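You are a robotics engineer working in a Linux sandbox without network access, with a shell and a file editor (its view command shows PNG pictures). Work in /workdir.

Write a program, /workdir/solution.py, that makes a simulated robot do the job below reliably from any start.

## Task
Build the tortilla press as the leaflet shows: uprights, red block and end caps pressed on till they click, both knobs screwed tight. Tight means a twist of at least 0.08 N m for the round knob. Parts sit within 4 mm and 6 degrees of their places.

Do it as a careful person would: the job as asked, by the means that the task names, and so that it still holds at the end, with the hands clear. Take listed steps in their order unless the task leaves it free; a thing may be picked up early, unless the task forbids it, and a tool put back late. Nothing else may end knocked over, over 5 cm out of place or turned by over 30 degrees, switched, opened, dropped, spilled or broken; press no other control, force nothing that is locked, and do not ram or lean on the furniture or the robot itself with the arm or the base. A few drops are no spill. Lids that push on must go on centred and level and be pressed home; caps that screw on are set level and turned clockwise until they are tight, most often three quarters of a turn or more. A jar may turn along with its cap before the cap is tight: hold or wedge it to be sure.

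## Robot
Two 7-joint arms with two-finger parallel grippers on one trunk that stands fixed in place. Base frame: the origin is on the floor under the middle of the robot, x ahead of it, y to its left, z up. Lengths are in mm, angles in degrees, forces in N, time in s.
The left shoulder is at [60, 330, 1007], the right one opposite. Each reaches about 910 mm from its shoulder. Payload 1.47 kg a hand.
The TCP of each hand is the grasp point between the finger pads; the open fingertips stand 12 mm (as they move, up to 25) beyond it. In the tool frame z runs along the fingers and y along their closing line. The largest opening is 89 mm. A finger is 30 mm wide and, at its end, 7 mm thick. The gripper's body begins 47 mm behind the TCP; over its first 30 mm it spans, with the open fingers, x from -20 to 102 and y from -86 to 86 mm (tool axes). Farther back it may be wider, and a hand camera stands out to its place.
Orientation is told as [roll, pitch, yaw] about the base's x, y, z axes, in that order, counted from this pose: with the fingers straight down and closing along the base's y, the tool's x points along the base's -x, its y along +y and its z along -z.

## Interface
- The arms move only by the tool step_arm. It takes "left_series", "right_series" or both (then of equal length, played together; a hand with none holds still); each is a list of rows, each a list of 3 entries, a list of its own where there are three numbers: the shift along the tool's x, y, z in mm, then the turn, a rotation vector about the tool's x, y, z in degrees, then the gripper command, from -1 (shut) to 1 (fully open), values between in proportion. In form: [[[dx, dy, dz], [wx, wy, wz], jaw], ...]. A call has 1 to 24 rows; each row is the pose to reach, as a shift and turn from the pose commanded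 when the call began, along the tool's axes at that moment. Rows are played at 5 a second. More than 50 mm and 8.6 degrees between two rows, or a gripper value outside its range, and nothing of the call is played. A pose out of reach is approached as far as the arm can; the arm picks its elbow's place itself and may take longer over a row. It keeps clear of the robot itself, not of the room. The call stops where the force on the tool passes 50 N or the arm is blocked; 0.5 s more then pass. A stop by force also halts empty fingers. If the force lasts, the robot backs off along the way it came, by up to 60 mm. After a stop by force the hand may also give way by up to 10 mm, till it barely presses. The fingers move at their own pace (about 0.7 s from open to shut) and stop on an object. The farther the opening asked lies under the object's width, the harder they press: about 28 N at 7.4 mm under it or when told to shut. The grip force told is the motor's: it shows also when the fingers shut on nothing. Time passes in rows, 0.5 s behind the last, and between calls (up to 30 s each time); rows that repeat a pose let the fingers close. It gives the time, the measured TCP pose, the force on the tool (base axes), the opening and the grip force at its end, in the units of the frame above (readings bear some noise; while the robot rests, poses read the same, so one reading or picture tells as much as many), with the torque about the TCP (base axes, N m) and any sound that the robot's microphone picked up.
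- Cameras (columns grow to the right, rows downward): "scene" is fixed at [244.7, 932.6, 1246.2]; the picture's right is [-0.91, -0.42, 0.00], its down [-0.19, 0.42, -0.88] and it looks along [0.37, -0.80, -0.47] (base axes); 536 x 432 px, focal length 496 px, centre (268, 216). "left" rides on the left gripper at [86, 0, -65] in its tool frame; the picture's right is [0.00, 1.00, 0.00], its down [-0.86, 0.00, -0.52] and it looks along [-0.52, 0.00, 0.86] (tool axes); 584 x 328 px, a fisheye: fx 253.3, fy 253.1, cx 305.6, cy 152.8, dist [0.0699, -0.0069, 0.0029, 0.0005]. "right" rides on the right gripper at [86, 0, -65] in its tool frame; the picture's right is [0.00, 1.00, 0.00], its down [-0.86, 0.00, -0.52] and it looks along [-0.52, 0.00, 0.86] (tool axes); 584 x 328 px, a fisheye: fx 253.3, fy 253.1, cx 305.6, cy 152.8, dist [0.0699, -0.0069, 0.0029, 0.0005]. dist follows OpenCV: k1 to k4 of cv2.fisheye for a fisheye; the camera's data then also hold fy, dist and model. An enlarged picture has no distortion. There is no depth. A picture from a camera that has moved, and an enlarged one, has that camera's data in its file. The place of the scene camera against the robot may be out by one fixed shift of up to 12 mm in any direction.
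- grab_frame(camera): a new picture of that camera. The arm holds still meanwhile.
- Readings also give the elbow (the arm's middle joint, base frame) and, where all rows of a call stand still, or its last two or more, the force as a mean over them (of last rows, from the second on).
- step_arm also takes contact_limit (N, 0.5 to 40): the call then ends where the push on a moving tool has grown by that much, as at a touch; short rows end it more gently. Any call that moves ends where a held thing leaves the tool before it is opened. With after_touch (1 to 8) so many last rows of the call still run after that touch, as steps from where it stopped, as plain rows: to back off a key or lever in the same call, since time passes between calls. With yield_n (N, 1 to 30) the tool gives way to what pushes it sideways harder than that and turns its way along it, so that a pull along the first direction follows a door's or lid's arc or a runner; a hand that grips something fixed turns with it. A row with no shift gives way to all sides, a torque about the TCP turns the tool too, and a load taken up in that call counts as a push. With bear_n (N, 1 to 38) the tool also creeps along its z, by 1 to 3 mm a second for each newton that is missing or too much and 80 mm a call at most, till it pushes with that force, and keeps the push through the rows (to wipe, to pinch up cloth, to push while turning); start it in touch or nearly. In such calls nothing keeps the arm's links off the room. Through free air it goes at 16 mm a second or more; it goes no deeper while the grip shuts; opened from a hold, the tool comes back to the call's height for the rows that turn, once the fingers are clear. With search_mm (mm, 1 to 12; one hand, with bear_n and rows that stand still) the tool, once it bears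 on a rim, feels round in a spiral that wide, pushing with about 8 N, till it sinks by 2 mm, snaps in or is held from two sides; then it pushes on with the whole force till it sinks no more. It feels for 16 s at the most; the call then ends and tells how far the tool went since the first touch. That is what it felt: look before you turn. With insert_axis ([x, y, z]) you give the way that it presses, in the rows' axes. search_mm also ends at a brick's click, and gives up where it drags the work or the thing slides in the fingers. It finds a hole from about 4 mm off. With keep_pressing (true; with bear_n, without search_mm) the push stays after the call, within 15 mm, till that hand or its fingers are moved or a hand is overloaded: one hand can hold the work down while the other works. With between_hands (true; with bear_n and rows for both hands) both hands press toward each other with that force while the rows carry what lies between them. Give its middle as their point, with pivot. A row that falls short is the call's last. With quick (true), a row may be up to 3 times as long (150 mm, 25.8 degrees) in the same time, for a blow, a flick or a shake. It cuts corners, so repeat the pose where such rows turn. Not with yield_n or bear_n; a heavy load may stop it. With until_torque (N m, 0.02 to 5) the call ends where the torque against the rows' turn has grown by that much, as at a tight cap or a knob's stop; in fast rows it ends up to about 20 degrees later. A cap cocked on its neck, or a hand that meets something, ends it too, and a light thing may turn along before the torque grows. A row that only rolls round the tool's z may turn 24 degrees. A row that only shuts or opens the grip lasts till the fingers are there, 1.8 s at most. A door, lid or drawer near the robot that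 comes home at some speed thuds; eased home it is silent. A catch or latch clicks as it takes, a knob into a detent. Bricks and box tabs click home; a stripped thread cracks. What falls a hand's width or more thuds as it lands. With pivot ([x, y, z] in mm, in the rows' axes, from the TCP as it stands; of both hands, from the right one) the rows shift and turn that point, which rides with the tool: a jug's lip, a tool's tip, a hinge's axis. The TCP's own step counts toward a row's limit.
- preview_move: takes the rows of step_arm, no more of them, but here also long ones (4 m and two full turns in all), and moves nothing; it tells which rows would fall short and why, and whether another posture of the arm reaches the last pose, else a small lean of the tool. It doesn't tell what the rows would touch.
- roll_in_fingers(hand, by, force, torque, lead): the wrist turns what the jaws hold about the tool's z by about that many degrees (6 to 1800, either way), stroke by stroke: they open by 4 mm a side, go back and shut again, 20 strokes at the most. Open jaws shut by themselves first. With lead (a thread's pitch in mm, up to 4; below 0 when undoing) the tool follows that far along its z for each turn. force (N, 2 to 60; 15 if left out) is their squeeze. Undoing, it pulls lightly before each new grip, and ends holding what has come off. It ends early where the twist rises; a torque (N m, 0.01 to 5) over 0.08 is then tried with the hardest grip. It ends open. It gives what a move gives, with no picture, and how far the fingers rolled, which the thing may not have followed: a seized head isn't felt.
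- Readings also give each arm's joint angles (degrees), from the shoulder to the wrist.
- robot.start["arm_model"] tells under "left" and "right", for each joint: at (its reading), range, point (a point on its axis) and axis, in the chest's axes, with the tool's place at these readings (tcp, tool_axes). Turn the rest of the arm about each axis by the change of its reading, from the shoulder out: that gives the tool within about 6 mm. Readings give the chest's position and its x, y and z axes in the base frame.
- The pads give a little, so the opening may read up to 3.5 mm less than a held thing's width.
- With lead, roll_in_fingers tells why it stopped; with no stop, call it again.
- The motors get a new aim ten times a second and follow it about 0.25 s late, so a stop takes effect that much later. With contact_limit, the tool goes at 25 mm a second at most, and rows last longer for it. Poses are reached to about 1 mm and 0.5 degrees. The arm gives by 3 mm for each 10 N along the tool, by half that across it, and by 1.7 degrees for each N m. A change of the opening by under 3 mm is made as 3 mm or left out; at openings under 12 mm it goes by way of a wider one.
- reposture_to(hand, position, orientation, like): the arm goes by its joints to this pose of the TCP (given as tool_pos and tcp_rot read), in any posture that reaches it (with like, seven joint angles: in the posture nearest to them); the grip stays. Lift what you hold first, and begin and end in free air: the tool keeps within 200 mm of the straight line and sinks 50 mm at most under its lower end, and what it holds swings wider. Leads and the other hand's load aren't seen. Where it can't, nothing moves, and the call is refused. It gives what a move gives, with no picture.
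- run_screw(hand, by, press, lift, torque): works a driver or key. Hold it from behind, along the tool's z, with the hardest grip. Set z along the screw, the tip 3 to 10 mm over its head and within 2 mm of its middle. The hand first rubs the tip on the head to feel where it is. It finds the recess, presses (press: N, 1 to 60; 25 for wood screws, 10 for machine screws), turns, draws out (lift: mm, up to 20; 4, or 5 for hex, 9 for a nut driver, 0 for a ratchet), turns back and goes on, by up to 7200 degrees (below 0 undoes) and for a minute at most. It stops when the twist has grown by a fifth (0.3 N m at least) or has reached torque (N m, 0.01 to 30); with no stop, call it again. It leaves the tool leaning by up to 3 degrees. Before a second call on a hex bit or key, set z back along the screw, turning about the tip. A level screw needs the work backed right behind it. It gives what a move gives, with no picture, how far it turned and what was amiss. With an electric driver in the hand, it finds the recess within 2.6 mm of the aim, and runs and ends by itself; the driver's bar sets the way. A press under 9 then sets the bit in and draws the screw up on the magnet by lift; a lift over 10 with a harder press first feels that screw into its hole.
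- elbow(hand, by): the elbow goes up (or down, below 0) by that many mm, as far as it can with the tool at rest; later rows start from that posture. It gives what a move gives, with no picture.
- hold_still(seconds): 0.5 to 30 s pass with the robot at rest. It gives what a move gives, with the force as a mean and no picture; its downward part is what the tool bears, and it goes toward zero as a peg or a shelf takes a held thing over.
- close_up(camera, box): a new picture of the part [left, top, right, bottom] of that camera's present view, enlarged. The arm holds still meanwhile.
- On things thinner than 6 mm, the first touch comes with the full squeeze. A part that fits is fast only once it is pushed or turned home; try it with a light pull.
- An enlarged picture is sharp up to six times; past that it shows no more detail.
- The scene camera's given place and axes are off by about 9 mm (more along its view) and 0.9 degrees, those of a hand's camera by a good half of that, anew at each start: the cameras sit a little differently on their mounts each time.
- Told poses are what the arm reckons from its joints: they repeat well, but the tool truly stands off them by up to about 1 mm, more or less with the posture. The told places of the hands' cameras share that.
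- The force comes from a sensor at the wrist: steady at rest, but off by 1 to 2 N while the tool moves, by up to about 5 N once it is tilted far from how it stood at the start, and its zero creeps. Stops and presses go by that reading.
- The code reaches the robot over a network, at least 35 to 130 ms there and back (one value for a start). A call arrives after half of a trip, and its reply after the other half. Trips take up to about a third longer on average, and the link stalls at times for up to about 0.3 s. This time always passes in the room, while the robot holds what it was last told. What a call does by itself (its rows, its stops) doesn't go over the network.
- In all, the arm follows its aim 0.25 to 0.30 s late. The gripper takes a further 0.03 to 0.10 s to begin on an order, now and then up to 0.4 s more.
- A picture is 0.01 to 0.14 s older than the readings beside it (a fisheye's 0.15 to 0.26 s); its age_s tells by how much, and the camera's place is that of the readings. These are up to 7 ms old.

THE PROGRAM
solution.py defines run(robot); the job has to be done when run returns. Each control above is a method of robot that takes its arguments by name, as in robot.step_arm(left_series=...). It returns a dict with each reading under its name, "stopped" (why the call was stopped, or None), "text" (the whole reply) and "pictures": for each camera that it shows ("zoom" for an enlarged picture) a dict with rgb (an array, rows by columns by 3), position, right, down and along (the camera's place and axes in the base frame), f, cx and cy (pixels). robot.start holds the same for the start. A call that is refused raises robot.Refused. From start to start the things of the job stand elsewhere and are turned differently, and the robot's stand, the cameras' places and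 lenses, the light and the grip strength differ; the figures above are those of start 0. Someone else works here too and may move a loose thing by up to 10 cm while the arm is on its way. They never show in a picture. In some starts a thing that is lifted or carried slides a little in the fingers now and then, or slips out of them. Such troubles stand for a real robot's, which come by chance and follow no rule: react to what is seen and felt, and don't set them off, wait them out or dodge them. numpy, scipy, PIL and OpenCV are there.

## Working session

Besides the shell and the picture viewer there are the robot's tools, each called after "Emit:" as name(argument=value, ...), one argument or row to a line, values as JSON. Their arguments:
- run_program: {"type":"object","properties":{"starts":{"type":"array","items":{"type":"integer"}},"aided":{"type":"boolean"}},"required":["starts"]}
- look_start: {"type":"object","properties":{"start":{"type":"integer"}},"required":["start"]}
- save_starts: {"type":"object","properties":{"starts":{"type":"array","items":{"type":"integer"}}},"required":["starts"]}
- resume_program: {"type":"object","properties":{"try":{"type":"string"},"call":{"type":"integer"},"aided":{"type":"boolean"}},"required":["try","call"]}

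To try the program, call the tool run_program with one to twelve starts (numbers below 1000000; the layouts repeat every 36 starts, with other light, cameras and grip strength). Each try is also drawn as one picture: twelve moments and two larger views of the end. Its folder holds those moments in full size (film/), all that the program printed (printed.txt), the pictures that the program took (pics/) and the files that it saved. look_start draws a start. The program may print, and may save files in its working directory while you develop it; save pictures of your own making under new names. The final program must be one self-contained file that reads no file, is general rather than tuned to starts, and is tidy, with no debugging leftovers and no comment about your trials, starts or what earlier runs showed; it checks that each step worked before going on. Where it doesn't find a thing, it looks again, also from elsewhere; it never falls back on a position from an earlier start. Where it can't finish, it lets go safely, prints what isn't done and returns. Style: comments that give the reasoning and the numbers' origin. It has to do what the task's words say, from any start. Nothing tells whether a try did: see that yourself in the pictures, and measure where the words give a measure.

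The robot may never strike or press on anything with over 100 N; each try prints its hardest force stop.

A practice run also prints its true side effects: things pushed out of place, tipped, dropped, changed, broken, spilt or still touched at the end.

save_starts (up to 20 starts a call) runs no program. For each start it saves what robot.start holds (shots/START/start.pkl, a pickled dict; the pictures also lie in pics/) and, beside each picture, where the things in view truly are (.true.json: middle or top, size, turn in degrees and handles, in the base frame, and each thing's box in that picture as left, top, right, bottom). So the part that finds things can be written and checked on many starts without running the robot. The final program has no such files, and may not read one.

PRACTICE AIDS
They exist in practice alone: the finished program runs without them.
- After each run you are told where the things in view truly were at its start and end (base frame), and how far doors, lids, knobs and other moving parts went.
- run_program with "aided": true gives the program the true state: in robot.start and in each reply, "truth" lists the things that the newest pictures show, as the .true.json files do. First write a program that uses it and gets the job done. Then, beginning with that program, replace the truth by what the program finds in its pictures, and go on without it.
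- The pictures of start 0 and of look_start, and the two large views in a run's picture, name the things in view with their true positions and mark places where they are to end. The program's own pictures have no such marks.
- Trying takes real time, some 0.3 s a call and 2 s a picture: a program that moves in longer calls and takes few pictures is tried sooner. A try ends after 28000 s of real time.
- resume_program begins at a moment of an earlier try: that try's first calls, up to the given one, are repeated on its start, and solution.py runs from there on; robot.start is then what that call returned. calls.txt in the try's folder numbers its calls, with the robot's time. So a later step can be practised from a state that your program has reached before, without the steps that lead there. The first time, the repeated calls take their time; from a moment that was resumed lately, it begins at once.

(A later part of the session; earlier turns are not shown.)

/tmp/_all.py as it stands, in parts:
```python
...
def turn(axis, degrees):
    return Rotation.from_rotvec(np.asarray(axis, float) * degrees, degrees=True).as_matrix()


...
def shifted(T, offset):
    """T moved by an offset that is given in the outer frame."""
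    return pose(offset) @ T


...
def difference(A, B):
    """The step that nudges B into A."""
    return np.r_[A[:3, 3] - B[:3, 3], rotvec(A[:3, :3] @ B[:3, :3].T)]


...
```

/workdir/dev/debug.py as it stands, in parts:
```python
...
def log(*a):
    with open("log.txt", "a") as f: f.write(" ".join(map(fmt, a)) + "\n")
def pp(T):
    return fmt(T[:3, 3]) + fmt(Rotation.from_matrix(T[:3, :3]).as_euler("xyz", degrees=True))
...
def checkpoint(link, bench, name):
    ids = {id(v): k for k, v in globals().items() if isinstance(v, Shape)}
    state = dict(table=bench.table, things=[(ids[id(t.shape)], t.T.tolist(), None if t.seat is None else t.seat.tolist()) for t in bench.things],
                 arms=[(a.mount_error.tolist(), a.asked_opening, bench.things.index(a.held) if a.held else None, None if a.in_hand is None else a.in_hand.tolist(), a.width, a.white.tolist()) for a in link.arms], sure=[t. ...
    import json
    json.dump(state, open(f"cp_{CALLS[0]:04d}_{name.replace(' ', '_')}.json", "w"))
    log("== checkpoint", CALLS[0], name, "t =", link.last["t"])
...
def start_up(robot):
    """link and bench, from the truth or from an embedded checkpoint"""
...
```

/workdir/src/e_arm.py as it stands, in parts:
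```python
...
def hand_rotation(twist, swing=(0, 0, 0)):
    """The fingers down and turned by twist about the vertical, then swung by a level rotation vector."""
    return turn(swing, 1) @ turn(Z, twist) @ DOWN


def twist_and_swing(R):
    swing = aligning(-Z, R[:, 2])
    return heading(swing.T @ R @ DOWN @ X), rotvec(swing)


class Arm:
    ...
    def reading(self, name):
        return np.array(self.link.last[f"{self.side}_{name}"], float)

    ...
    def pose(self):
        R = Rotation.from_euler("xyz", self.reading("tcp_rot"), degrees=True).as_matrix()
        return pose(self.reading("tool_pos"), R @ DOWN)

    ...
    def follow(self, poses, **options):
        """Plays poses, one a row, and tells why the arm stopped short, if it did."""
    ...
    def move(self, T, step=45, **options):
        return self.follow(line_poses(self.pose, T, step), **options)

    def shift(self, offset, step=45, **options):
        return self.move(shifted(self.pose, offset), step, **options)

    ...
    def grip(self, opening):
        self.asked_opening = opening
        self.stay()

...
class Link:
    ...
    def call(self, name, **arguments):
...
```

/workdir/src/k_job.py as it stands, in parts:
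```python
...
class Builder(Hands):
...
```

```bash
cd /workdir && cat src/k_job.py dev/x2.py dev/debug.py dev/build.py dev/ed.py dev/lg dev/lib.py dev/st.py
```

```text
# ----------------------------------------------------------------------------
# The steps of the leaflet
# ----------------------------------------------------------------------------
class Builder(Hands):
    def started(self, shape, seat):
        """A loose part of this shape that an earlier attempt has left on its way into the seat, or None."""
        if len(self.free) == 2:
            self.make_sure(shape)
            for thing in self.bench.loose(shape):
                if engaged(shape, inv(self.bench.press) @ thing.T, [seat]):
                    return thing
        return None

    def fetch(self, shape, hosts, seat, way, lean_limit, tip, radius):
        """Takes a part and lines it up before its seat on the hosts. way: how it goes in, in the press frame;
        tip: its point that leads. Returns the arm, the tool's pose at the seat, and the way's direction."""
        press = self.bench.press
        holding = [arm for arm in self.arms if arm.held]
        arm = holding[0] if holding else self.take(shape, Goal(press @ seat, press[:3, :3] @ way, lean_limit, tip))
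        checkpoint(self.link, self.bench, "taken " + shape.name)  # DEBUG
        tool = self.line_up(arm, hosts, seat, way, lean_limit, tip, radius)
        return arm, tool, self.bench.press[:3, :3] @ unit(way)

    def mount(self, thing, seat):
        thing.seat, thing.T = seat, self.bench.press @ seat

    def push_on(self, shape, seat):
        """Sets an upright or the block 11 mm into its hole, lets it drop the rest of the way, and presses it home."""
        hosts = self.bench.every(PLATE) if shape is BLOCK else self.bench.frame
        seat, (foot, top) = hosts[0].seat @ seat, np.sort(shape.corners[:, 2])[[0, -1]]
        thing = self.started(shape, seat)
        if not thing:
            arm, tool, way = self.fetch(shape, hosts, shifted(seat, (ENTRY[shape] - 11) * Z), -18 * Z, 55, foot * Z, 60)
            with self.way_out(arm):
                left = self.advance(arm, tool, way, (14.5, 12.5, 8, 0), 8)
                if left > 8:
                    left = self.feel_in(arm, tool, way)
                if left > 8:
                    raise Trouble(f"the {shape.name} does not go into its hole")
            thing = self.let_go(arm)
        thing.T = self.bench.press @ seat
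        self.press_down(apply(seat, top * Z), self.clicks)
        if self.link.clicks == self.clicks:
            raise Trouble(f"the {shape.name} did not click")
        self.mount(thing, seat)

    def lay(self, shape, seat):
        """Lays the plate or the lever between its uprights. Caught on one, it turns in the fingers at 3 N."""
        thing = self.started(shape, seat)
        if not thing:
            arm, tool, way = self.fetch(shape, self.bench.frame, seat, -39 * Z, 16, HINGES[shape], 100)
            with self.way_out(arm):
                if self.advance(arm, tool, way, (36, 33, 30, 27, 16, 6, 2.5, -3), 2) > 5:
                    raise Trouble(f"the {shape.name} does not go between the uprights")
            thing = self.let_go(arm)
        self.mount(thing, seat)
        try:
            self.straighten(thing, 0.9)
        except Trouble:
            thing.seat = None
            raise

    def straighten(self, thing, play):
        """Sees to it that the plate or the lever lies within play mm of its hinge line and 1.5 mm of the middle line.
        Between their uprights both can swing by 3 degrees."""
        bench, shape = self.bench, thing.shape
        seat, hinge = SEATS[shape][0], HINGES[shape]
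        points = np.array([hinge, hinge * (-0.6, 0, 1)])
        for tries in range(4):
            self.measure([thing], apply(seat, hinge * (0.3, 0, 1)), 135, (-90, 90))
            errors = apply(thing.seat, points) - apply(seat, points)
            log("  errors", errors)  # DEBUG
            if abs(errors[0, 0]) < play + 0.2 * tries and abs(errors[1, 1]) < 1.5 + 0.3 * tries:
                return
            plan = plan_move(bench, self.free, [thing], Goal(bench.press @ seat, 0 * Z, 31), stops=False)
            if plan is None or tries == 3:
                break
            self.grasp(plan)
            shift = apply(bench.press, apply(seat, points)) - apply(bench.press, apply(thing.seat, points))
            swing = np.degrees((errors[1, 1] - errors[0, 1]) / (points[0, 0] - points[1, 0]))
            pivot = apply(thing.T, hinge)
            tool = pose(pivot + shift[0] * (1, 1, 0), turn(Z, swing)) @ pose(-pivot) @ plan.arm.pose
            for _ in range(4):      # each move ends up to 0.7 mm off its aim
                plan.arm.move(tool, 1, contact_limit=12)
                log("   nudge", difference(plan.arm.pose, tool), plan.arm.force)  # DEBUG
                if np.linalg.norm((plan.arm.pose - tool)[:2, 3]) < 0.4:
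                    break
            self.let_go(plan.arm)
            self.mount(thing, seat)
        raise Trouble(f"the {shape.name} does not lie straight")

    def pin(self, shape, seat):
        """Slides a pin through two uprights and what lies between them, halfway between their holes."""
        bench, length = self.bench, shape.corners[:, 2].max()
        host, = bench.every(PLATE if shape is LONG_PIN else LEVER)
        if self.failures:
            self.straighten(host, 0.6)
        thing = self.started(shape, seat)
        if thing:
            arm, way = self.free[int(thing.middle[1] < 0)], bench.press[:3, 1]
            short = (apply(bench.press @ seat, 0 * Z) - thing.T[:3, 3]) @ way
            tool = shifted(self.pusher(arm, apply(thing.T, -16 * Z), way), short * way)
            left = self.advance(arm, tool, way, (*np.arange(short, 4, -12), -2), 7)
            arm.move(shifted(arm.pose, -12 * way) @ pose((0, 0, -30)))
            if left > 4:
                raise Trouble(f"the {shape.name} is stuck")
        else:
            aim = shifted(seat, 0.5 * (apply(host.seat, HINGES[host.shape]) - seat[:3, 3]) * X)
            arm, tool, way = self.fetch(shape, bench.frame, aim, (length + 7) * Y, 20, length * Z, 80)
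            stops = np.r_[length + 4, length + 1.5, np.arange(length - 4, 4, -11), -1]
            with self.way_out(arm):
                left = self.advance(arm, tool, way, stops, 6)
                for _ in range(2):
                    if left > 3:
                        left = self.feel_in(arm, tool, way)
                        left = self.advance(arm, tool, way, stops[stops < left - 1], 6)
                if left > 3:
                    raise Trouble(f"the {shape.name} does not go through")
            thing = self.let_go(arm)
        self.mount(thing, seat)

    def cap(self, shape, seat):
        """Presses a cap onto the end of its pin, while the other hand backs the pin's head."""
        bench = self.bench
        pin = min(bench.every(LONG_PIN, SHORT_PIN), key=lambda pin: gap(pin.seat, seat)[0])
        thing, way = self.started(CAP, seat), -bench.press[:3, 1]
        if thing:   # it hangs on the pin already, so fingertips will do
            arm = self.arms[int(thing.middle[1] < 0)]
            tool = self.pusher(arm, apply(thing.T, 18 * Z), way)
            stops = (8, -3)
        else:
            arm, tool, way = self.fetch(CAP, bench.frame, seat, -19 * Y, 20, 0 * Z, 45)
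            stops = (16, 13.5, 9, 4, -2)
        other, arm.busy = arm.other, True
        backing = self.pusher(other, apply(pin.T, -16 * Z), -way)
        idle = arm.force, other.force
        with self.way_out(other), self.way_out(arm):
            self.advance(other, backing, -way, (7, -3), 2.5)
            checkpoint(self.link, self.bench, "backed")  # DEBUG
            left = self.advance(arm, tool, way, stops, 4)
            if left > 10 and not thing:
                left = self.feel_in(arm, tool, way)
            if left > 10:
                raise Trouble("the cap does not go onto its pin")
            self.squeeze(arm, way, idle)
        other.follow([shifted(other.pose, 14 * way) @ pose((0, 0, -back)) for back in (0, 40, 80)])
        if thing:
            arm.move(shifted(arm.pose, -12 * way) @ pose((0, 0, -30)))
        thing, arm.busy = thing or self.let_go(arm), False
        if self.link.clicks == self.clicks:
            raise Trouble("the cap did not click")
        self.mount(thing, seat)
        self.measure([], 0 * Z, 150, (-90,))

    def knob(self, shape, seat):
        host, = self.bench.every(LEVER if seat[2, 3] > 50 else PLATE)
        self.straighten(host, 3)
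        seat = host.seat @ inv(SEATS[host.shape][0]) @ seat
        arm, tool, way = self.fetch(KNOB, [host], seat, -18 * Z, 3, 0 * Z, 45)
        self.advance(arm, tool, way, (15, 12.5, 8, 0), 4)
        checkpoint(self.link, self.bench, "knob set")  # DEBUG
        reply = self.link.call("roll_in_fingers", hand=arm.side, by=720, torque=0.15, lead=1.0)
        log(reply["text"][-600:], difference(arm.pose, tool))  # DEBUG
        self.mount(self.let_go(arm), seat)

    def steps(self):
        names = {CAP: ("the short pin's cap", "the long pin's cap"), KNOB: ("the lever's knob", "the plate's knob")}
        order = ((CHEEK, self.push_on), (POST, self.push_on), (PLATE, self.lay), (LONG_PIN, self.pin), (BLOCK, self.push_on),
                 (LEVER, self.lay), (SHORT_PIN, self.pin), (CAP, self.cap), (KNOB, self.knob))
        for shape, step in order:
            usual = [f"the {which} {shape.name}" for which in ("first", "second")] if KIT[shape] > 1 else [f"the {shape.name}"]
            for name, seat in zip(names.get(shape, usual), SEATS[shape]):
                yield name, functools.partial(step, shape, seat)

    def attempt(self, name, step):
        """Does a step. After a failure it looks at the press anew; after two, a held part is laid down and taken again."""
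        bench, self.watched, self.clicks = self.bench, [], self.link.clicks
        for self.failures in range(7):
            try:
                if self.failures:
                    self.measure([], 0 * Z, 170, (-90,))
                for arm in self.arms:
                    if arm.held and self.failures and self.failures % 2 == 0:
                        self.lay_aside(arm)
                return step()
            except Trouble as trouble:
                print(f"{name}: {trouble}")
                log("TROUBLE", name, trouble)  # DEBUG
                stop_on_trouble()  # DEBUG
                for arm in self.arms:
                    arm.busy = False
        raise Trouble("it failed again and again")
def run(robot):
  try:
    link, bench = start_up(robot)
    if bench is None:
        bench = Bench(); hands = Builder(link, bench)
        hands.find_base()
        for arm in link.arms: hands.calibrate(arm)
        hands.survey()
        checkpoint(link, bench, "surveyed")
        slide_base(hands)
        checkpoint(link, bench, "base")
    else:
        hands = Builder(link, bench); hands.centre = bench.press[:3, 3]
    for name, step in list(hands.steps())[len(bench.mounted) - 1:]:
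        log("=====", name)
        hands.attempt(name, step)
        checkpoint(link, bench, name.replace("'", ""))
  except Exception: log(traceback.format_exc(limit=-2))


# ---- development aids (not part of the final program) ----
import pickle, time, traceback, os
CALLS = [0]
def fmt(x):
    if isinstance(x, np.ndarray): return "[" + " ".join(f"{v:.1f}".replace("-0.0", "0").replace(".0", "") for v in x.ravel()) + "]"
    if isinstance(x, (tuple, list)): return "(" + " ".join(map(fmt, x)) + ")"
    return f"{x:.2f}" if isinstance(x, (float, np.floating)) else str(x)
def log(*a):
    with open("log.txt", "a") as f: f.write(" ".join(map(fmt, a)) + "\n")
def pp(T):
    return fmt(T[:3, 3]) + fmt(Rotation.from_matrix(T[:3, :3]).as_euler("xyz", degrees=True))
def trace_call(link, name, args, reply):
    CALLS[0] += 1
    extra = [l for l in reply["text"].split("\n") if not l.startswith(("left_", "right_", "chest", "t:", "left joints", "right joints"))]
    s = f"#{CALLS[0]} t={link.last['t']} {name} " + str({k: (len(v) if k.endswith('series') else np.round(v, 2).tolist() if isinstance(v, (list, float)) else v) for k, v in args.items()})
    if name not in ("close_up", "hold_still", "preview_move"):
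        for h in ("left", "right"):
            if h + "_series" in args or args.get("hand") == h:
                s += f" {h[0]} p={reply[h+'_tool_pos']} r={reply[h+'_tcp_rot']} F={reply[h+'_contact_force']} M={reply[h+'_torque']} o={reply[h+'_opening']} g={reply[h+'_finger_force']} q={np.round(reply[h+'_joint angles']).astype(int).tolist()}"
    if name == "close_up":
        side = args["camera"]
        with open("views.txt", "a") as f: f.write(f"{CALLS[0]} {side} {link.last[side + '_opening']}\n")
        extra = []
    with open("calls_log.txt", "a") as f: f.write(s + (" || " + " | ".join(extra) if extra else "") + "\n")
    if reply.get("truth"): link.truth = reply["truth"]
def overlay(name, views, items, scale=0.75):
    from PIL import Image
    ims = []
    for v in views:
        im = np.ascontiguousarray(v.rgb.copy())
        for shape, T in items:
            P = apply(T, shape.edges(apply(inv(T), v.camera[:3, 3]))[0])
            P = P[v.shows(P, 0, [(s, t) for s, t in items if t is not T])]
            for u in v.project(P): cv2.circle(im, (int(u[0] * 16), int(u[1] * 16)), 14, (0, 255, 255), -1, cv2.LINE_AA, 4)
        ims.append(cv2.resize(im, None, fx=scale, fy=scale, interpolation=cv2.INTER_AREA))
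    Image.fromarray(np.hstack(ims)).save(name if "/" in name else f"ov_{CALLS[0]:03d}_{name.replace(' ', '_')}.jpg", quality=88)
NAMES = {"press base": "BASE", "press plate": "PLATE", "press lever": "LEVER", "long pin": "LONG_PIN", "short pin": "SHORT_PIN", "short cheek": "CHEEK", "tall post": "POST",
         "pressure block": "BLOCK", "red end cap": "CAP", "round knob": "KNOB", "press plate board": "PLATE_BOARD", "press lever board": "LEVER_BOARD"}
def truth_pose(t):
    """rough pose from a truth entry (direction of any tilt is unknown)"""
    if t["name"] not in NAMES: return None
    shape = globals()[NAMES[t["name"]]]; c = vec(*t["centre"]); R = turn(Z, t["yaw"])
    if shape in (PLATE_BOARD, LEVER_BOARD): return shape, pose(c, turn(Z, t["yaw"] + 90))
    if shape in (CHEEK, POST, KNOB, LONG_PIN, SHORT_PIN, CAP): R = R @ turn(X, t["tilt"])
    if shape in (LONG_PIN, SHORT_PIN, CAP): R = turn(Z, t["yaw"] + 90) @ turn(Y, 90)
    return shape, pose(c - R @ shape.middle, R)
def bench_from_truth(things):
    bench = Bench(); bench.table = 740.0
    for t in things:
        r = truth_pose(t)
        if r: bench.things.append(Thing(*r))
    base = bench.every(BASE)[0]; base.seat = np.eye(4)
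    left = bench.every(PLATE_BOARD)[0]
    if not bench.every(LEVER_BOARD):
        pin = bench.every(LONG_PIN)[0]; R = turn(Z, heading(pin.T[:3, 2]))
        bench.things.append(Thing(LEVER_BOARD, pose(np.r_[(pin.middle - R @ vec(9, 88, 0))[:2], 750], R)))
    lane = np.mean([b.T[1, 3] for b in bench.every(PLATE_BOARD, LEVER_BOARD)])
    bench.things.append(Thing(LEAFLET, pose((base.T[0, 3] + 237, lane, 740), turn(Y, 27))))
    return bench
def checkpoint(link, bench, name):
    ids = {id(v): k for k, v in globals().items() if isinstance(v, Shape)}
    state = dict(table=bench.table, things=[(ids[id(t.shape)], t.T.tolist(), None if t.seat is None else t.seat.tolist()) for t in bench.things],
                 arms=[(a.mount_error.tolist(), a.asked_opening, bench.things.index(a.held) if a.held else None, None if a.in_hand is None else a.in_hand.tolist(), a.width, a.white.tolist()) for a in link.arms], sure=[t.sure for t in bench.things], calls=CALLS[0])
    import json
    json.dump(state, open(f"cp_{CALLS[0]:04d}_{name.replace(' ', '_')}.json", "w"))
    log("== checkpoint", CALLS[0], name, "t =", link.last["t"])
RESUME = None
TROUBLES = [0, 3]
def stop_on_trouble():
    TROUBLES[0] += 1
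    if TROUBLES[0] >= TROUBLES[1]: raise RuntimeError('enough troubles')
def start_up(robot):
    """link and bench, from the truth or from an embedded checkpoint"""
    if RESUME is None:
        link = Link(robot); return link, None
    state, extra = RESUME
    robot.start.setdefault("pictures", {})
    for side in ("left", "right"): robot.start["pictures"][side] = dict(extra["lens"], rgb=np.zeros((328, 584, 3)))
    robot.start["arm_model"] = extra["arm_model"]
    link = Link(robot); bench = Bench(); bench.table = state["table"]; CALLS[0] = state["calls"]
    for name, T, seat in state["things"]:
        t = Thing(globals()[name], np.array(T)); t.seat = None if seat is None else np.array(seat); bench.things.append(t)
    for t, s in zip(bench.things, state["sure"]): t.sure = s
    for a, (m, o, h, ih, w, white) in zip(link.arms, state["arms"]):
        a.white = np.float32(white)
        a.mount_error, a.asked_opening, a.width = np.array(m), o, w
        a.held, a.in_hand = (None if h is None else bench.things[h]), (None if ih is None else np.array(ih))
        if a.held: a.held.T = a.pose @ a.in_hand
    return link, bench
def all_truth(robot, link):
    """truth of everything, after moving both hands to see the whole table"""
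    seen = {}
    def add(ts):
        for t in ts or []: seen[(t["name"], tuple(t["centre"]))] = t
    add(robot.start.get("truth"))
    return list(seen.values())
def save_views(name, views, **more):
    rows = [dict(side=v.arm.side, told=v.told, tool=v.tool, focal=v.focal, centre=v.centre, opening=v.opening, png=cv2.imencode(".png", v.rgb)[1].tobytes(),
                 mount=v.arm.mount_error, white=v.arm.white) for v in views]
    pickle.dump(dict(views=rows, **more), open(name, "wb"))
def load_views(name):
    d = pickle.load(open(name, "rb")); views = []
    class A: pass
    for r in d["views"]:
        a = A(); a.side, a.mount_error, a.pose, a.opening, a.held = r["side"], r["mount"], r["tool"], r["opening"], None
        a.other = A(); a.other.opening, a.other.pose = 88, pose((0, 0, 3000))
        R = r["told"][:3, :3]
        views.append(View(dict(right=R[:, 0], down=R[:, 1], along=R[:, 2], position=r["told"][:3, 3], f=r["focal"], cx=r["centre"][0] + .5, cy=r["centre"][1] + .5,
                               rgb=cv2.imdecode(np.frombuffer(r["png"], np.uint8), 1)), a))
        a.white = r.get("white", np.float32([1.07, 1.02, 0.91]))
    if "white" not in d["views"][0] and len(views) == 17:
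        for k in (1, 9):
            w = np.median([sample(v.blurred(3), v.project(d['press'][None, :3, 3])[None])[0, 0] for v in views[k:k + 4]], 0)
            for v in views[k:k + 8]: v.arm.white = w / w.mean()
    return views, d
"""build.py [final | extra files... [checkpoint.json]]: concatenates src/*.py into solution.py"""
import sys, glob, json
args = sys.argv[1:]
text = "".join(open(f).read() for f in sorted(glob.glob('/workdir/src/*.py')))
if args[:1] == ['final']:
    text = "".join(l for l in text.splitlines(True) if not l.rstrip().endswith('# DEBUG'))
else:
    text += open('/workdir/dev/debug.py').read() + "".join("\n\n" + open(f).read() for f in args if f.endswith('.py'))
    for f in args:
        if f.endswith('.json'):
            extra = dict(lens=dict(f=253.3, fy=253.1, cx=305.6, cy=152.8, dist=[0.0699, -0.0069, 0.0029, 0.0005]),
                         arm_model=__import__('pickle').load(open('/workdir/shots/0/start.pkl', 'rb'))['arm_model'])
            text += f"\nRESUME = ({json.load(open(f))!r}, {extra!r})\n"
open('/workdir/solution.py', 'w').write(text)
compile(text, 'solution.py', 'exec')
print(len(text.splitlines()), 'lines')
def sub(f, a, b, cnt=1):
    f = f if '/' in f else __import__('glob').glob(f'/workdir/src/{f}*.py')[0]
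    s = open(f).read(); assert a in s, (f, a); open(f, 'w').write(s.replace(a, b, cnt))
def between(f, a, b, new):
    """replace from the start of a up to (not including) b; b=None: to the end"""
    f = f if '/' in f else __import__('glob').glob(f'/workdir/src/{f}*.py')[0]
    s = open(f).read(); i = s.index(a); j = len(s) if b is None else s.index(b, i + 1); open(f, 'w').write(s[:i] + new + s[j:])
#!/bin/bash
# lg RUN START [N]: tail of the log
grep -v "^search [a-z ]* *[[(]\|^ *[~^]*$" /workdir/runs/$1_start$2/log.txt | sed 's/np.float64//g; s/\([0-9]\.[0-9][0-9]\)[0-9]*/\1/g; s/  */ /g' | tail -${3:-20} | cut -c1-${4:-190}
import sys, glob, pickle, time, os
os.environ.setdefault("OPENBLAS_NUM_THREADS", "1")
sys.path.insert(0, '/workdir/dev')
from truth import truth
_text = "".join(open(f).read() for f in sorted(glob.glob('/workdir/src/*.py'))) + open('/workdir/dev/debug.py').read()
open('/tmp/_all.py', 'w').write(_text)
exec(compile(_text, '/tmp/_all.py', 'exec'))
SURVEYS = {int(f.split('start')[1].split('/')[0]): f for f in sorted(glob.glob('/workdir/runs/*/survey.pkl'))}
def log(*a): print(" ".join(map(fmt, a)))
def offline(cp):
    """link and bench from a checkpoint file, with both hands far away"""
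    import json
    global RESUME
    class F: pass
    r = F(); r.start = pickle.load(open('/workdir/shots/0/start.pkl', 'rb'))
    for s, y in (("left", 470), ("right", -470)): r.start[s + "_tool_pos"] = [300, y * 2, 1030]
    RESUME = (json.load(open(cp)), dict(lens={k: r.start['pictures']['left'][k] for k in ("f", "fy", "cx", "cy", "dist")}, arm_model=r.start['arm_model']))
    return start_up(r)
def run_views(folder, calls=None):
    """{call: View} for the close-ups of a run, with the mounts of its last checkpoint"""
    import json
    cp = json.load(open(sorted(glob.glob(folder + '/cp_*.json'))[-1])); out = {}
    rows = [l.split() for l in open(folder + '/views.txt')]; files = sorted(glob.glob(folder + '/pics/*zoom*.png'))
    class A: pass
    for (call, side, opening), f in zip(rows, files):
        if calls is not None and int(call) not in calls: continue
        j = json.load(open(f[:-4] + '.json')); a = A(); st = cp['arms'][side == 'right']
        j = j.get('camera', j) if isinstance(j.get('camera'), dict) else j
        told = pose(j['position'], Rotation.from_matrix(np.array([j['right'], j['down'], j['along']]).T).as_matrix())
        a.side, a.mount_error, a.pose, a.opening, a.held, a.white = side, np.array(st[0]), told @ inv(CAMERA_MOUNT), float(opening), None, np.float32(st[5])
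        a.other = A(); a.other.opening, a.other.pose = 88, pose((0, 0, 3000))
        out[int(call)] = View(dict(j, rgb=cv2.imread(f)[..., ::-1].copy()), a)
    return out
import sys
from PIL import Image
# st.py maxwidth files... : packs pictures into rows -> /tmp/m.jpg
W = int(sys.argv[1]); ims = [Image.open(f).convert("RGB") for f in sys.argv[2:]]
x = y = h = 0; pos = []
for i in ims:
    if x and x + i.width > W: x, y, h = 0, y + h, 0
    pos.append((x, y)); x += i.width; h = max(h, i.height)
M = Image.new("RGB", (max(p[0] + i.width for p, i in zip(pos, ims)), y + h))
for p, i in zip(pos, ims): M.paste(i, p)
M.save("/tmp/m.jpg", quality=90)
```

```bash
cd /workdir && ls runs/022_start7 | head -80; tail -8 runs/022_start7/calls_log.txt | cut -c1-900; dev/lg 022 7 40 400
```

```text
calls.txt
calls_log.txt
cp_1007_taken_knob.json
cp_1025_knob_set.json
cp_1028_the_levers_knob.json
film
film.png
log.txt
ov_1003_pick_knob.jpg
ov_1014_compare_knob.jpg
ov_1019_compare_knob.jpg
ov_1037_measure.jpg
ov_1045_measure.jpg
ov_1054_measure.jpg
ov_934_measure.jpg
ov_964_measure.jpg
ov_976_inspect_knob.jpg
ov_991_inspect_knob.jpg
pics
printed.txt
solution.py
views.txt
#1047 t=1533.4 step_arm {'left_series': 1} l p=[513.8, -0.8, 956.4] r=[0.0, 0.0, 15.3] F=[-1.4, -1.2, -0.6] M=[0.14, -0.2, -0.01] o=88.9 g=0.1 q=[34, 18, 3, 96, -1, 66, -128]
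#1048 t=1534.5 hold_still {'seconds': 0.5}
#1049 t=1534.5 close_up {'camera': 'left', 'box': [177, 140, 427, 156]}
#1050 t=1534.5 preview_move {'left_series': 24} || every row is in reach
#1051 t=1540.5 step_arm {'left_series': 22} l p=[585.9, 18.9, 957.6] r=[-0.1, -0.2, 172.2] F=[-1.2, -1.3, -0.5] M=[0.15, -0.19, 0.0] o=88.9 g=0.0 q=[45, 30, -20, 80, 10, 72, 17]
#1052 t=1542.0 step_arm {'left_series': 4} l p=[594.5, 21.6, 957.2] r=[0.0, 0.1, -164.6] F=[-1.4, -1.3, -0.6] M=[0.16, -0.22, -0.01] o=88.9 g=0.1 q=[48, 32, -26, 78, 14, 73, 37]
#1053 t=1543.0 hold_still {'seconds': 0.5}
#1054 t=1543.0 close_up {'camera': 'left', 'box': [177, 139, 427, 155]}
left_joint angles: [-3.4, 20.9, 32.7, 104.4, -12.4, 60.5, -137.5]
left_elbow: [206.7, 309.9, 1264.9]
right_tool_pos: [358.8, -469.7, 1029.9]
right_tcp_rot: [0.0, -0.1, 40.0]
right_contact_force: [-1.0, -0.2, 0.1]
right_mean force: [-0.96, -0.23, 0.18]
right_torque: [0.05, -0.15, -0.01]
right_opening: 88.9
right_finger_force: 0.0
right_joint angles: [-14.0, -29.7, -8.9, 133.8, -4.5, 75.5, 119.3]
right_elbow: [-38.9, -314.0, 1286.8]
chest position: [0.0, -0.1, 1007.2]
chest axes: [[1.0, 0.0, 0.0], [0.0, 1.0, 0.0], [0.0, 0.0, 1.0]]
fingers rolled: 720.0
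strokes: 5 [-1.1 0 5 -6.4 1.1 -179]
== checkpoint 1028 the levers knob t = 1512.30
===== the plate's knob
 press [-1.2 0.3 -0.6 -0.2 0.1 0.3] 0.75
 measure plate 0.72 [0.2 2.3 1.8][0.3 -0.1 0.8] 0.71
 errors [0.2 0.7 1.6 0.2 3.1 2]
TROUBLE the plate's knob the plate does not lie straight
unwind left [26.4 30.3 5 77.4 -2.8 72.5 46.6] False
 press [0.7 0.2 1.1 0.2 -0.2 0] 0.74
 press [0.1 -0.3 -0.1 -0.1 0 -0.1] 0.77
 measure plate 0.71 [0.2 2.2 1.9][0.3 0 0.9] 0.73
 errors [0.2 0.5 1.9 0.2 3.1 1.9]
TROUBLE the plate's knob the plate does not lie straight
Traceback (most recent call last):
 File "solution.py", line 2235, in knob
 self.straighten(host, 3)
 File "solution.py", line 2168, in straighten
 raise Trouble(f"the {shape.name} does not lie straight")
<run_path>.Trouble: the plate does not lie straight
During handling of the above exception, another exception occurred:
Traceback (most recent call last):
 File "solution.py", line 2267, in attempt
 stop_on_trouble() # DEBUG
 File "solution.py", line 2343, in stop_on_trouble
 if TROUBLES[0] >= TROUBLES[1]: raise RuntimeError('enough troubles')
RuntimeError: enough troubles
```

View /workdir/dev/leaf1.png

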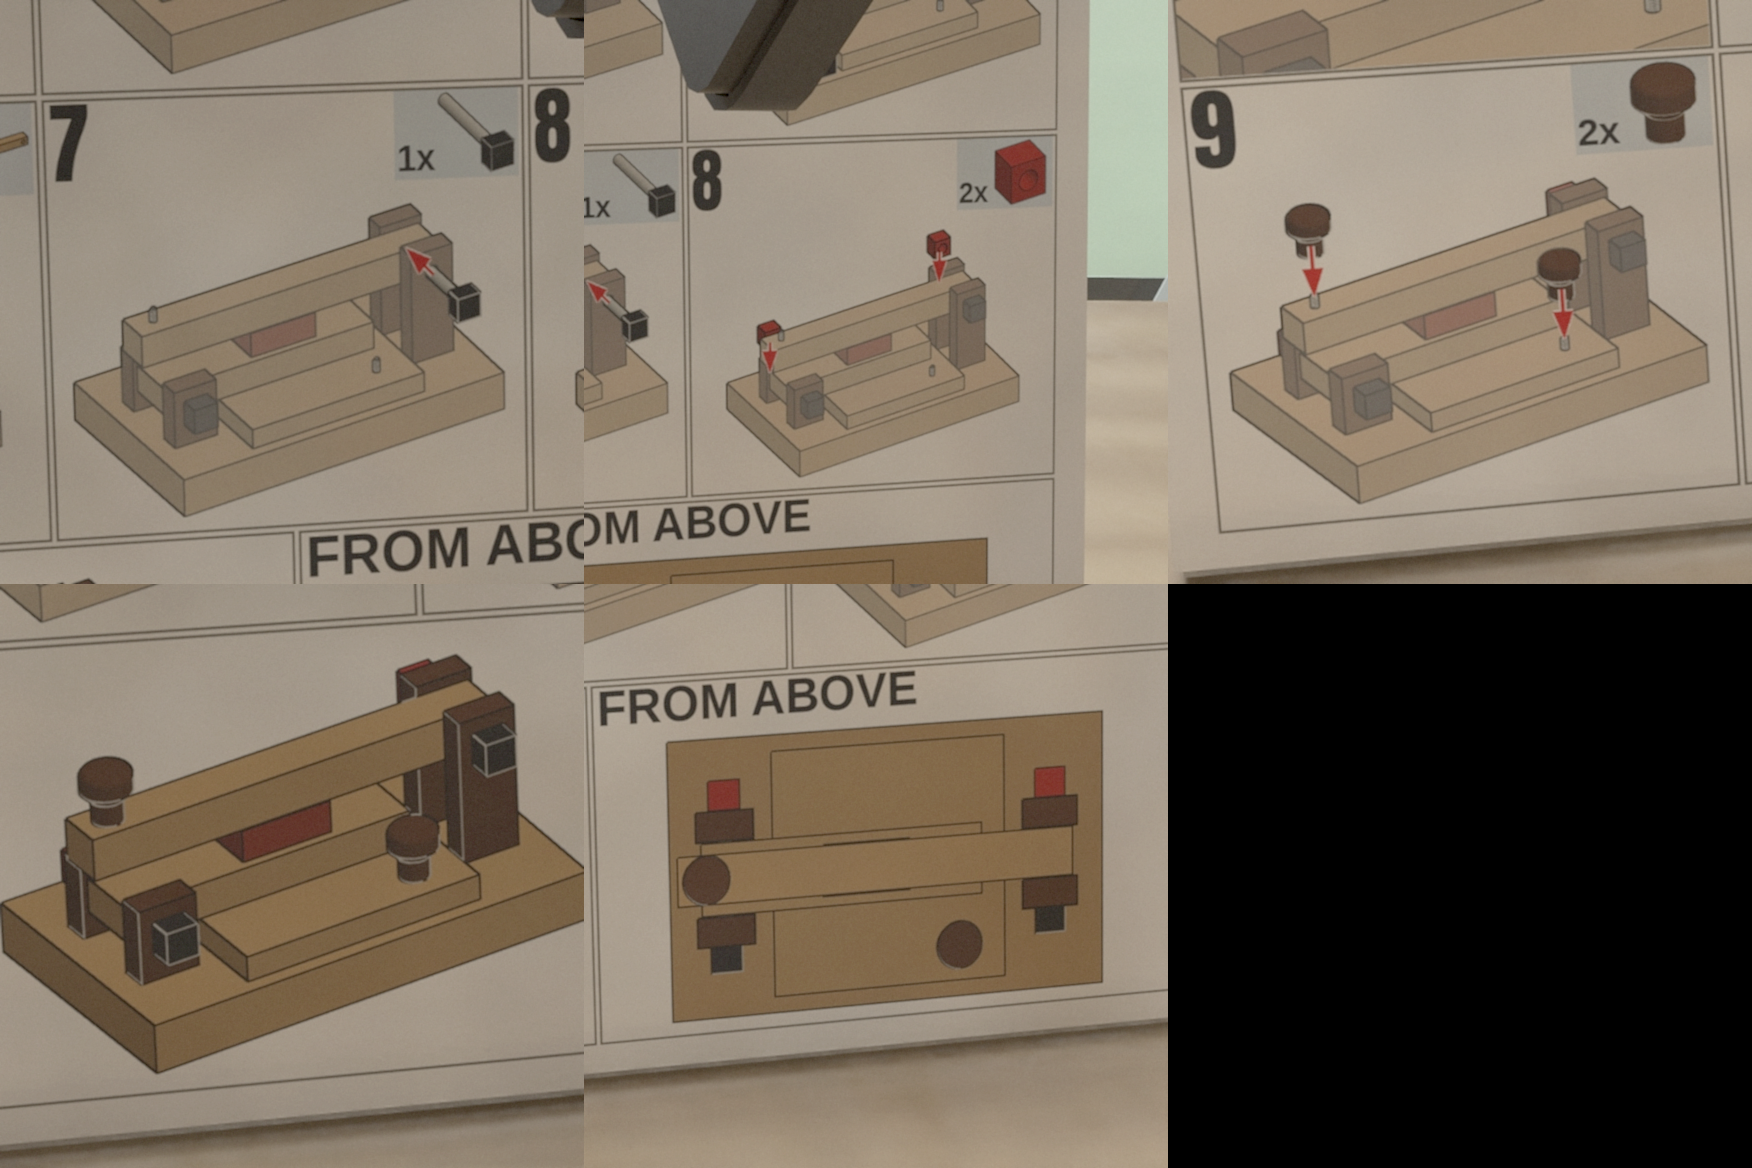

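```bash
cd /workdir && grep -n "roll_in" -B6 -A3 runs/022_start7/calls_log.txt | cut -c1-700; ls runs/022_start7/film; cat runs/022_start7/printed.txt | tail -5
```

```text
124-#1020 t=1459.3 preview_move {'right_series': 16} || every row is in reach
125-#1021 t=1463.7 step_arm {'right_series': 16} r p=[358.7, -470.0, 1029.9] r=[0.0, -0.1, 40.0] F=[-0.9, -0.5, 0.1] M=[0.1, -0.12, -0.01] o=88.9 g=0.1 q=[-14, -30, -9, 134, -4, 76, 119]
126-#1022 t=1465.0 step_arm {'left_series': 3, 'contact_limit': 4} l p=[545.4, 96.8, 910.5] r=[-0.4, -2.3, -172.5] F=[-1.3, -1.1, -0.5] M=[0.13, -0.19, -0.01] o=29.6 g=28.3 q=[16, 18, 10, 104, -2, 61, 35]
127-#1023 t=1466.0 step_arm {'left_series': 2, 'contact_limit': 4} l p=[545.9, 97.3, 907.2] r=[-0.4, -2.3, -172.5] F=[-1.2, -1.2, -0.4] M=[0.15, -0.18, -0.01] o=29.6 g=27.8 q=[16, 18, 10, 104, -3, 61, 35]
128-#1024 t=1467.2 step_arm {'left_series': 3, 'contact_limit': 4} l p=[545.7, 97.3, 904.4] r=[-0.4, -2.3, -172.6] F=[-1.3, -1.1, -0.6] M=[0.13, -0.19, -0.01] o=29.6 g=28.4 q=[16, 18, 10, 104, -3, 60, 35]
129-#1025 t=1469.0 step_arm {'left_series': 8, 'contact_limit': 4} l p=[546.5, 97.4, 902.3] r=[-0.2, -2.0, -172.6] F=[-0.7, -1.2, 0.3] M=[0.14, -0.19, 0.0] o=29.6 g=27.8 q=[16, 18, 10, 104, -3, 59, 35] || stopped in row 6 (left hand): the force on the tool changed by as much as was asked; the commanded pose now lies on the row's line, as far along as the tool got
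130:#1026 t=1510.1 roll_in_fingers {'hand': 'left', 'by': 720, 'torque': 0.15, 'lead': 1.0} l p=[544.5, 97.5, 900.6] r=[1.0, 1.9, 8.4] F=[-1.1, -1.2, -0.3] M=[0.14, -0.17, -0.01] o=44.1 g=0.1 q=[-3, 21, 33, 104, -12, 60, -138] || fingers rolled: 720.0 | strokes: 5
131-#1027 t=1510.9 step_arm {'left_series': 1} l p=[544.5, 97.5, 900.6] r=[1.0, 1.9, 8.4] F=[-1.2, -1.3, -0.5] M=[0.16, -0.18, -0.01] o=40.2 g=0.1 q=[-3, 21, 33, 104, -12, 60, -138]
132-#1028 t=1512.3 step_arm {'left_series': 4} l p=[545.4, 97.6, 936.9] r=[1.0, 1.9, 8.4] F=[-1.2, -1.2, -0.5] M=[0.14, -0.18, -0.02] o=40.2 g=0.0 q=[-4, 19, 33, 101, -11, 66, -139]
133-#1029 t=1512.3 preview_move {'left_series': 3} || every row is in reach
00_1152s.png
01_1215s.png
02_1215s.png
03_1279s.png
04_1279s.png
05_1347s.png
06_1347s.png
07_1422s.png
08_1422s.png
09_1510s.png
10_1510s.png
11_1543s.png
the lever's knob: the base is nowhere to be seen
the plate's knob: the plate does not lie straight
the plate's knob: the plate does not lie straight
```

View /workdir/runs/022_start7/ov_1037_measure.jpg

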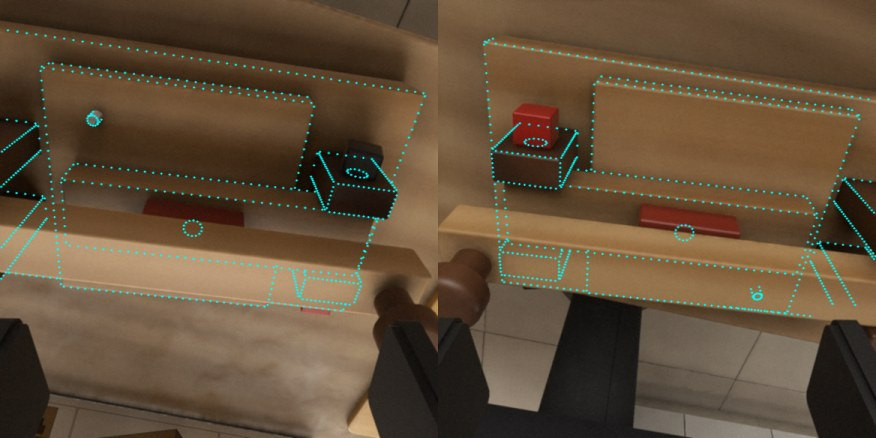

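```bash
cd /workdir && cat > dev/x5.py <<'EOF'
def run(robot):
  try:
    link, bench = start_up(robot)
    hands = Builder(link, bench)
    arm = [a for a in link.arms if a.held][0]
    knob = arm.held; arm.held = None
    log("start", pp(arm.pose), pp(knob.T), pp(arm.in_hand))
    first = arm.pose
    def rolled(T, by): return T @ pose(rotation=turn(Z, by))
    for k in range(26):
        T = arm.pose
        stopped = arm.follow([rolled(T, a) for a in range(8, 121, 8)], bear_n=4, until_torque=0.08)
        log(k, difference(arm.pose, first), arm.force, str(arm.reading("torque")), stopped)
        if k == 0: first = pose(arm.pose[:3, 3] * (1, 1, 0) + first[2, 3] * Z, hand_rotation(twist_and_swing(first[:3, :3])[0]))
        z = arm.pose[2, 3]
        arm.grip(39)
        arm.move(shifted(first, (z - first[2, 3] + 0.5) * Z))
        if stopped: break
        arm.grip(0)
    checkpoint(link, bench, "stopped")
    reply = link.call("roll_in_fingers", hand=arm.side, by=90, torque=0.15, lead=1.0)
    log(reply["stopped"], reply["text"][-300:], difference(arm.pose, first))
    arm.asked_opening = 44
    arm.shift(50 * Z)
  except Exception: log(traceback.format_exc(limit=-2))
EOF
python3 dev/build.py dev/x5.py runs/022_start7/cp_1025_knob_set.json
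```

```text
2416 lines
```

Emit:
resume_program(
  try="022_start7",
  call=1025,
)

```text
start 7: the program ran to its end; ended at 1530 s after 25 calls; force stops 0; side effects: none; picture: runs/023_start7/film.png
truly, at the start (base frame, mm): press base middle [640.0, 4.0, 757.0], turned 75.0 degrees; press plate middle [707.0, 443.0, 769.0], turned -179.0 degrees; press lever middle [599.0, -425.0, 768.0], turned 166.0 degrees; long pin middle [643.0, -267.0, 760.0], turned -90.0 degrees; short pin middle [637.0, -321.0, 760.0], turned -90.0 degrees; short cheek middle [725.0, 322.0, 759.0], turned 148.0 degrees; short cheek middle [487.0, 255.0, 759.0], turned -108.0 degrees; tall post middle [833.0, -278.0, 755.0], turned 132.0 degrees; tall post middle [772.0, -201.0, 749.0], turned -105.0 degrees; pressure block middle [730.0, 248.0, 769.0], turned 0.0 degrees; red end cap middle [518.0, -267.0, 760.0], turned -90.0 degrees; red end cap middle [519.0, -321.0, 760.0], turned -90.0 degrees; round knob middle [480.0, 317.0, 766.0], turned -150.0 degrees; round knob middle [560.0, 474.0, 756.0], turned -70.0 degrees; press plate board middle [640.0, 335.0, 750.0], turned -90.0 degrees; press lever board middle [635.0, -355.0, 750.0], turned -90.0 degrees
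truly, at the end (base frame, mm): press base middle [559.0, -20.0, 757.0], turned -83.0 degrees; press plate middle [558.0, 2.0, 793.0], turned -82.0 degrees; press lever middle [559.0, -13.0, 851.0], turned -84.0 degrees; long pin middle [544.0, 83.0, 800.0], turned -83.0 degrees; short pin middle [569.0, -124.0, 845.0], turned -83.0 degrees; short cheek middle [514.0, 80.0, 786.0], turned 97.0 degrees; short cheek middle [578.0, 88.0, 786.0], turned 97.0 degrees; tall post middle [547.0, -127.0, 808.0], turned 97.0 degrees; tall post middle [597.0, -121.0, 808.0], turned 97.0 degrees; pressure block middle [559.0, -5.0, 816.0], turned -84.0 degrees; red end cap middle [615.0, -119.0, 845.0], turned -83.0 degrees; red end cap middle [596.0, 89.0, 800.0], turned -83.0 degrees; round knob middle [548.0, 96.0, 878.0], turned -148.0 degrees; round knob middle [560.0, 474.0, 756.0], turned -70.0 degrees; cork rest middle [730.0, 248.0, 758.0], turned -90.0 degrees; press plate board middle [640.0, 335.0, 750.0], turned -90.0 degrees
```

```bash
cd /workdir && dev/lg 023 7 40 330 | cut -c1-250; cut -c1-330 runs/023_start7/calls_log.txt | sed 's/q=\[[^]]*\]//' | tail -12
```

```text
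start [547.1 97.4 902.1][-179.9 2 7.4] [544.4 97 863.9][0.3 1.8 22.5] [-1.4 0.1 38.3][179.6 0.1 -15]
0 [0 -0.5 -1.4 -3.5 -0.6 -120] [-1.2 -1.3 3.6] [ 0.05 -0.34 0.01] None
1 [0.4 0 -5.6 -0.4 -0.1 -119.7] [-1.8 0.6 4.9] [ 0.04 -0.32 0.01] None
2 [0.6 0.6 -9.9 0 0 -119.6] [-0.8 0.2 3.3] [ 0.03 -0.27 0.01] None
3 [0 1.2 -13.6 0 -0.2 -119.9] [-1.2 0.9 4.9] [ 0.03 -0.36 0.01] None
4 [0.5 0 -18.5 -0.3 0 -120.3] [-1.4 0.4 5.3] [ 0.04 -0.28 0.02] None
5 [-1.2 0.2 -19.7 -0.1 0.2 -27.7] [-1.5 -2.1 0.4] [ 0.17 -0.27 -0.04] stopped in row 6 (left hand): the torque grew by the amount asked; the commanded pose is now the measured one
== checkpoint 1048 stopped t = 1522.00
None [0.05, -0.15, -0.01]
right_opening: 88.9
right_finger_force: 0.1
right_joint angles: [-15.4, -29.6, -7.8, 133.8, -4.0, 75.6, 118.8]
right_elbow: [-38.0, -310.1, 1288.1]
chest position: [0.0, -0.1, 1007.2]
chest axes: [[1.0, 0.0, 0.0], [0.0, 1.0, 0.0], [0.0, 0.0, 1.0]]
fingers rolled: 90.0
strokes: 2 [0.2 -0.1 -19.2 -0.1 -0.1 -90.2]
#1039 t=1502.0 step_arm {'left_series': 1} l p=[546.8, 97.9, 888.9] r=[-0.1, 0.0, 67.4] F=[-1.3, -1.1, -0.6] M=[0.12, -0.2, -0.01] o=38.6 g=0.1 
#1040 t=1505.7 step_arm {'left_series': 15} l p=[545.7, 96.7, 884.6] r=[0.2, -0.6, -172.9] F=[-1.1, -1.1, -0.5] M=[0.12, -0.17, 0.0] o=38.6 g=0.1 
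#1041 t=1506.7 step_arm {'left_series': 1} l p=[545.6, 96.7, 884.8] r=[0.2, -0.6, -173.0] F=[-1.4, -1.1, -0.1] M=[0.13, -0.2, 0.0] o=29.2 g=27.8 
#1042 t=1510.7 step_arm {'left_series': 15, 'bear_n': 4, 'until_torque': 0.08} l p=[547.6, 96.9, 883.6] r=[0.2, 0.2, 67.1] F=[-1.4, 0.4, 5.3] M=[0.04, -0.28, 0.02] o=29.2 g=27.9 
#1043 t=1512.2 step_arm {'left_series': 1} l p=[547.5, 96.7, 883.8] r=[0.1, 0.0, 67.0] F=[-0.9, -1.1, -0.6] M=[0.11, -0.13, -0.01] o=38.6 g=0.0 
#1044 t=1516.2 step_arm {'left_series': 16} l p=[544.8, 96.8, 881.4] r=[-0.1, -0.4, -172.4] F=[-1.5, -1.4, 2.1] M=[0.11, -0.2, -0.03] o=38.6 g=0.4 
#1045 t=1517.2 step_arm {'left_series': 1} l p=[545.3, 95.8, 881.9] r=[0.0, -0.3, -172.4] F=[-1.0, -3.0, 2.8] M=[0.1, -0.19, -0.01] o=29.6 g=28.3 
#1046 t=1518.8 step_arm {'left_series': 15, 'bear_n': 4, 'until_torque': 0.08} l p=[545.9, 97.1, 882.4] r=[0.1, -0.2, 159.7] F=[-1.5, -2.1, 0.4] M=[0.17, -0.27, -0.04] o=29.6 g=28.2  || stopped in row 6 (left hand): the torque grew by the amount asked; the commanded pose is now the measured one
#1047 t=1519.8 step_arm {'left_series': 1} l p=[545.8, 97.0, 882.3] r=[0.1, -0.2, 159.7] F=[-1.4, -1.3, -0.6] M=[0.16, -0.22, -0.01] o=38.2 g=0.0 
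#1048 t=1522.0 step_arm {'left_series': 4} l p=[546.8, 96.4, 882.7] r=[0.1, -0.3, -172.7] F=[-1.3, -1.1, -0.5] M=[0.12, -0.19, 0.0] o=38.6 g=0.0 
#1049 t=1529.5 roll_in_fingers {'hand': 'left', 'by': 90, 'torque': 0.15, 'lead': 1.0} l p=[547.3, 96.8, 882.9] r=[0.0, 0.1, 97.2] F=[-1.3, -1.2, -0.7] M=[0.13, -0.2, -0.01] o=42.9 g=0.1  || fingers rolled: 90.0 | strokes: 2
#1050 t=1530.5 step_arm {'left_series': 2} l p=[547.2, 96.4, 932.6] r=[-0.1, 0.1, 97.2] F=[-1.3, -1.1, -0.6] M=[0.13, -0.19, -0.01] o=42.9 g=0.1 
```

```bash
cd /workdir && cut -c1-230 runs/023_start7/calls_log.txt | sed 's/q=\[[^]]*\]//' | head -14; tail -30 runs/023_start7/calls.txt | head -8 | cut -c1-400
```

```text
#1026 t=1469.5 step_arm {'left_series': 15, 'bear_n': 4, 'until_torque': 0.08} l p=[547.1, 96.9, 900.7] r=[1.3, 0.6, 67.4] F=[-1.2, -1.3, 3.6] M=[0.05, -0.34, 0.01] o=29.6 g=28.5 
#1027 t=1470.9 step_arm {'left_series': 1} l p=[547.0, 96.8, 900.9] r=[1.3, 0.4, 67.3] F=[-1.3, -1.4, -0.6] M=[0.17, -0.19, -0.01] o=39.4 g=0.1 
#1028 t=1474.7 step_arm {'left_series': 16} l p=[546.1, 97.1, 898.0] r=[-0.1, -0.4, -172.2] F=[-1.0, -1.0, -0.2] M=[0.11, -0.15, 0.0] o=39.4 g=0.1 
#1029 t=1476.0 step_arm {'left_series': 1} l p=[546.1, 97.2, 898.1] r=[-0.1, -0.4, -172.2] F=[-1.0, -0.9, -0.3] M=[0.13, -0.14, -0.01] o=29.6 g=27.9 
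#1030 t=1479.6 step_arm {'left_series': 15, 'bear_n': 4, 'until_torque': 0.08} l p=[547.5, 96.9, 896.5] r=[0.1, 0.3, 67.7] F=[-1.8, 0.6, 4.9] M=[0.04, -0.32, 0.01] o=29.6 g=27.6 
#1031 t=1481.0 step_arm {'left_series': 1} l p=[547.4, 96.6, 896.8] r=[0.1, 0.2, 67.6] F=[-1.3, -1.1, -0.4] M=[0.12, -0.2, -0.01] o=38.6 g=0.1 
#1032 t=1484.7 step_arm {'left_series': 15} l p=[545.9, 97.1, 893.3] r=[0.2, -0.5, -172.2] F=[-1.3, -1.6, -0.7] M=[0.19, -0.2, 0.0] o=38.6 g=0.0 
#1033 t=1485.7 step_arm {'left_series': 1} l p=[546.0, 97.1, 893.3] r=[0.1, -0.5, -172.3] F=[-1.4, -1.3, -0.5] M=[0.17, -0.2, 0.0] o=29.6 g=28.4 
#1034 t=1489.7 step_arm {'left_series': 15, 'bear_n': 4, 'until_torque': 0.08} l p=[547.7, 97.5, 892.2] r=[0.0, 0.0, 67.8] F=[-0.8, 0.2, 3.3] M=[0.03, -0.27, 0.01] o=29.6 g=28.1 
#1035 t=1491.5 step_arm {'left_series': 1} l p=[547.6, 97.2, 891.7] r=[0.0, -0.1, 67.7] F=[-1.0, -1.3, -0.7] M=[0.14, -0.16, 0.0] o=38.6 g=0.1 
#1036 t=1496.0 step_arm {'left_series': 15} l p=[545.3, 97.9, 889.7] r=[0.0, -0.5, -172.8] F=[-1.3, -1.2, -0.7] M=[0.13, -0.2, -0.01] o=38.6 g=0.0 
#1037 t=1497.0 step_arm {'left_series': 1} l p=[545.4, 97.8, 889.8] r=[0.0, -0.5, -172.8] F=[-1.1, -1.5, -0.5] M=[0.13, -0.18, 0.0] o=29.6 g=27.8 
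#1038 t=1500.6 step_arm {'left_series': 15, 'bear_n': 4, 'until_torque': 0.08} l p=[547.1, 98.1, 888.5] r=[-0.1, 0.1, 67.5] F=[-1.2, 0.9, 4.9] M=[0.03, -0.36, 0.01] o=29.6 g=27.8 
#1039 t=1502.0 step_arm {'left_series': 1} l p=[546.8, 97.9, 888.9] r=[-0.1, 0.0, 67.4] F=[-1.3, -1.1, -0.6] M=[0.12, -0.2, -0.01] o=38.6 g=0.1 
1021 1459.8 s step_arm
1022 1461.0 s step_arm
1023 1462.0 s step_arm
1024 1463.2 s step_arm
1025 1465.0 s step_arm
1026 1469.5 s step_arm
1027 1470.9 s step_arm
1028 1474.7 s step_arm
```

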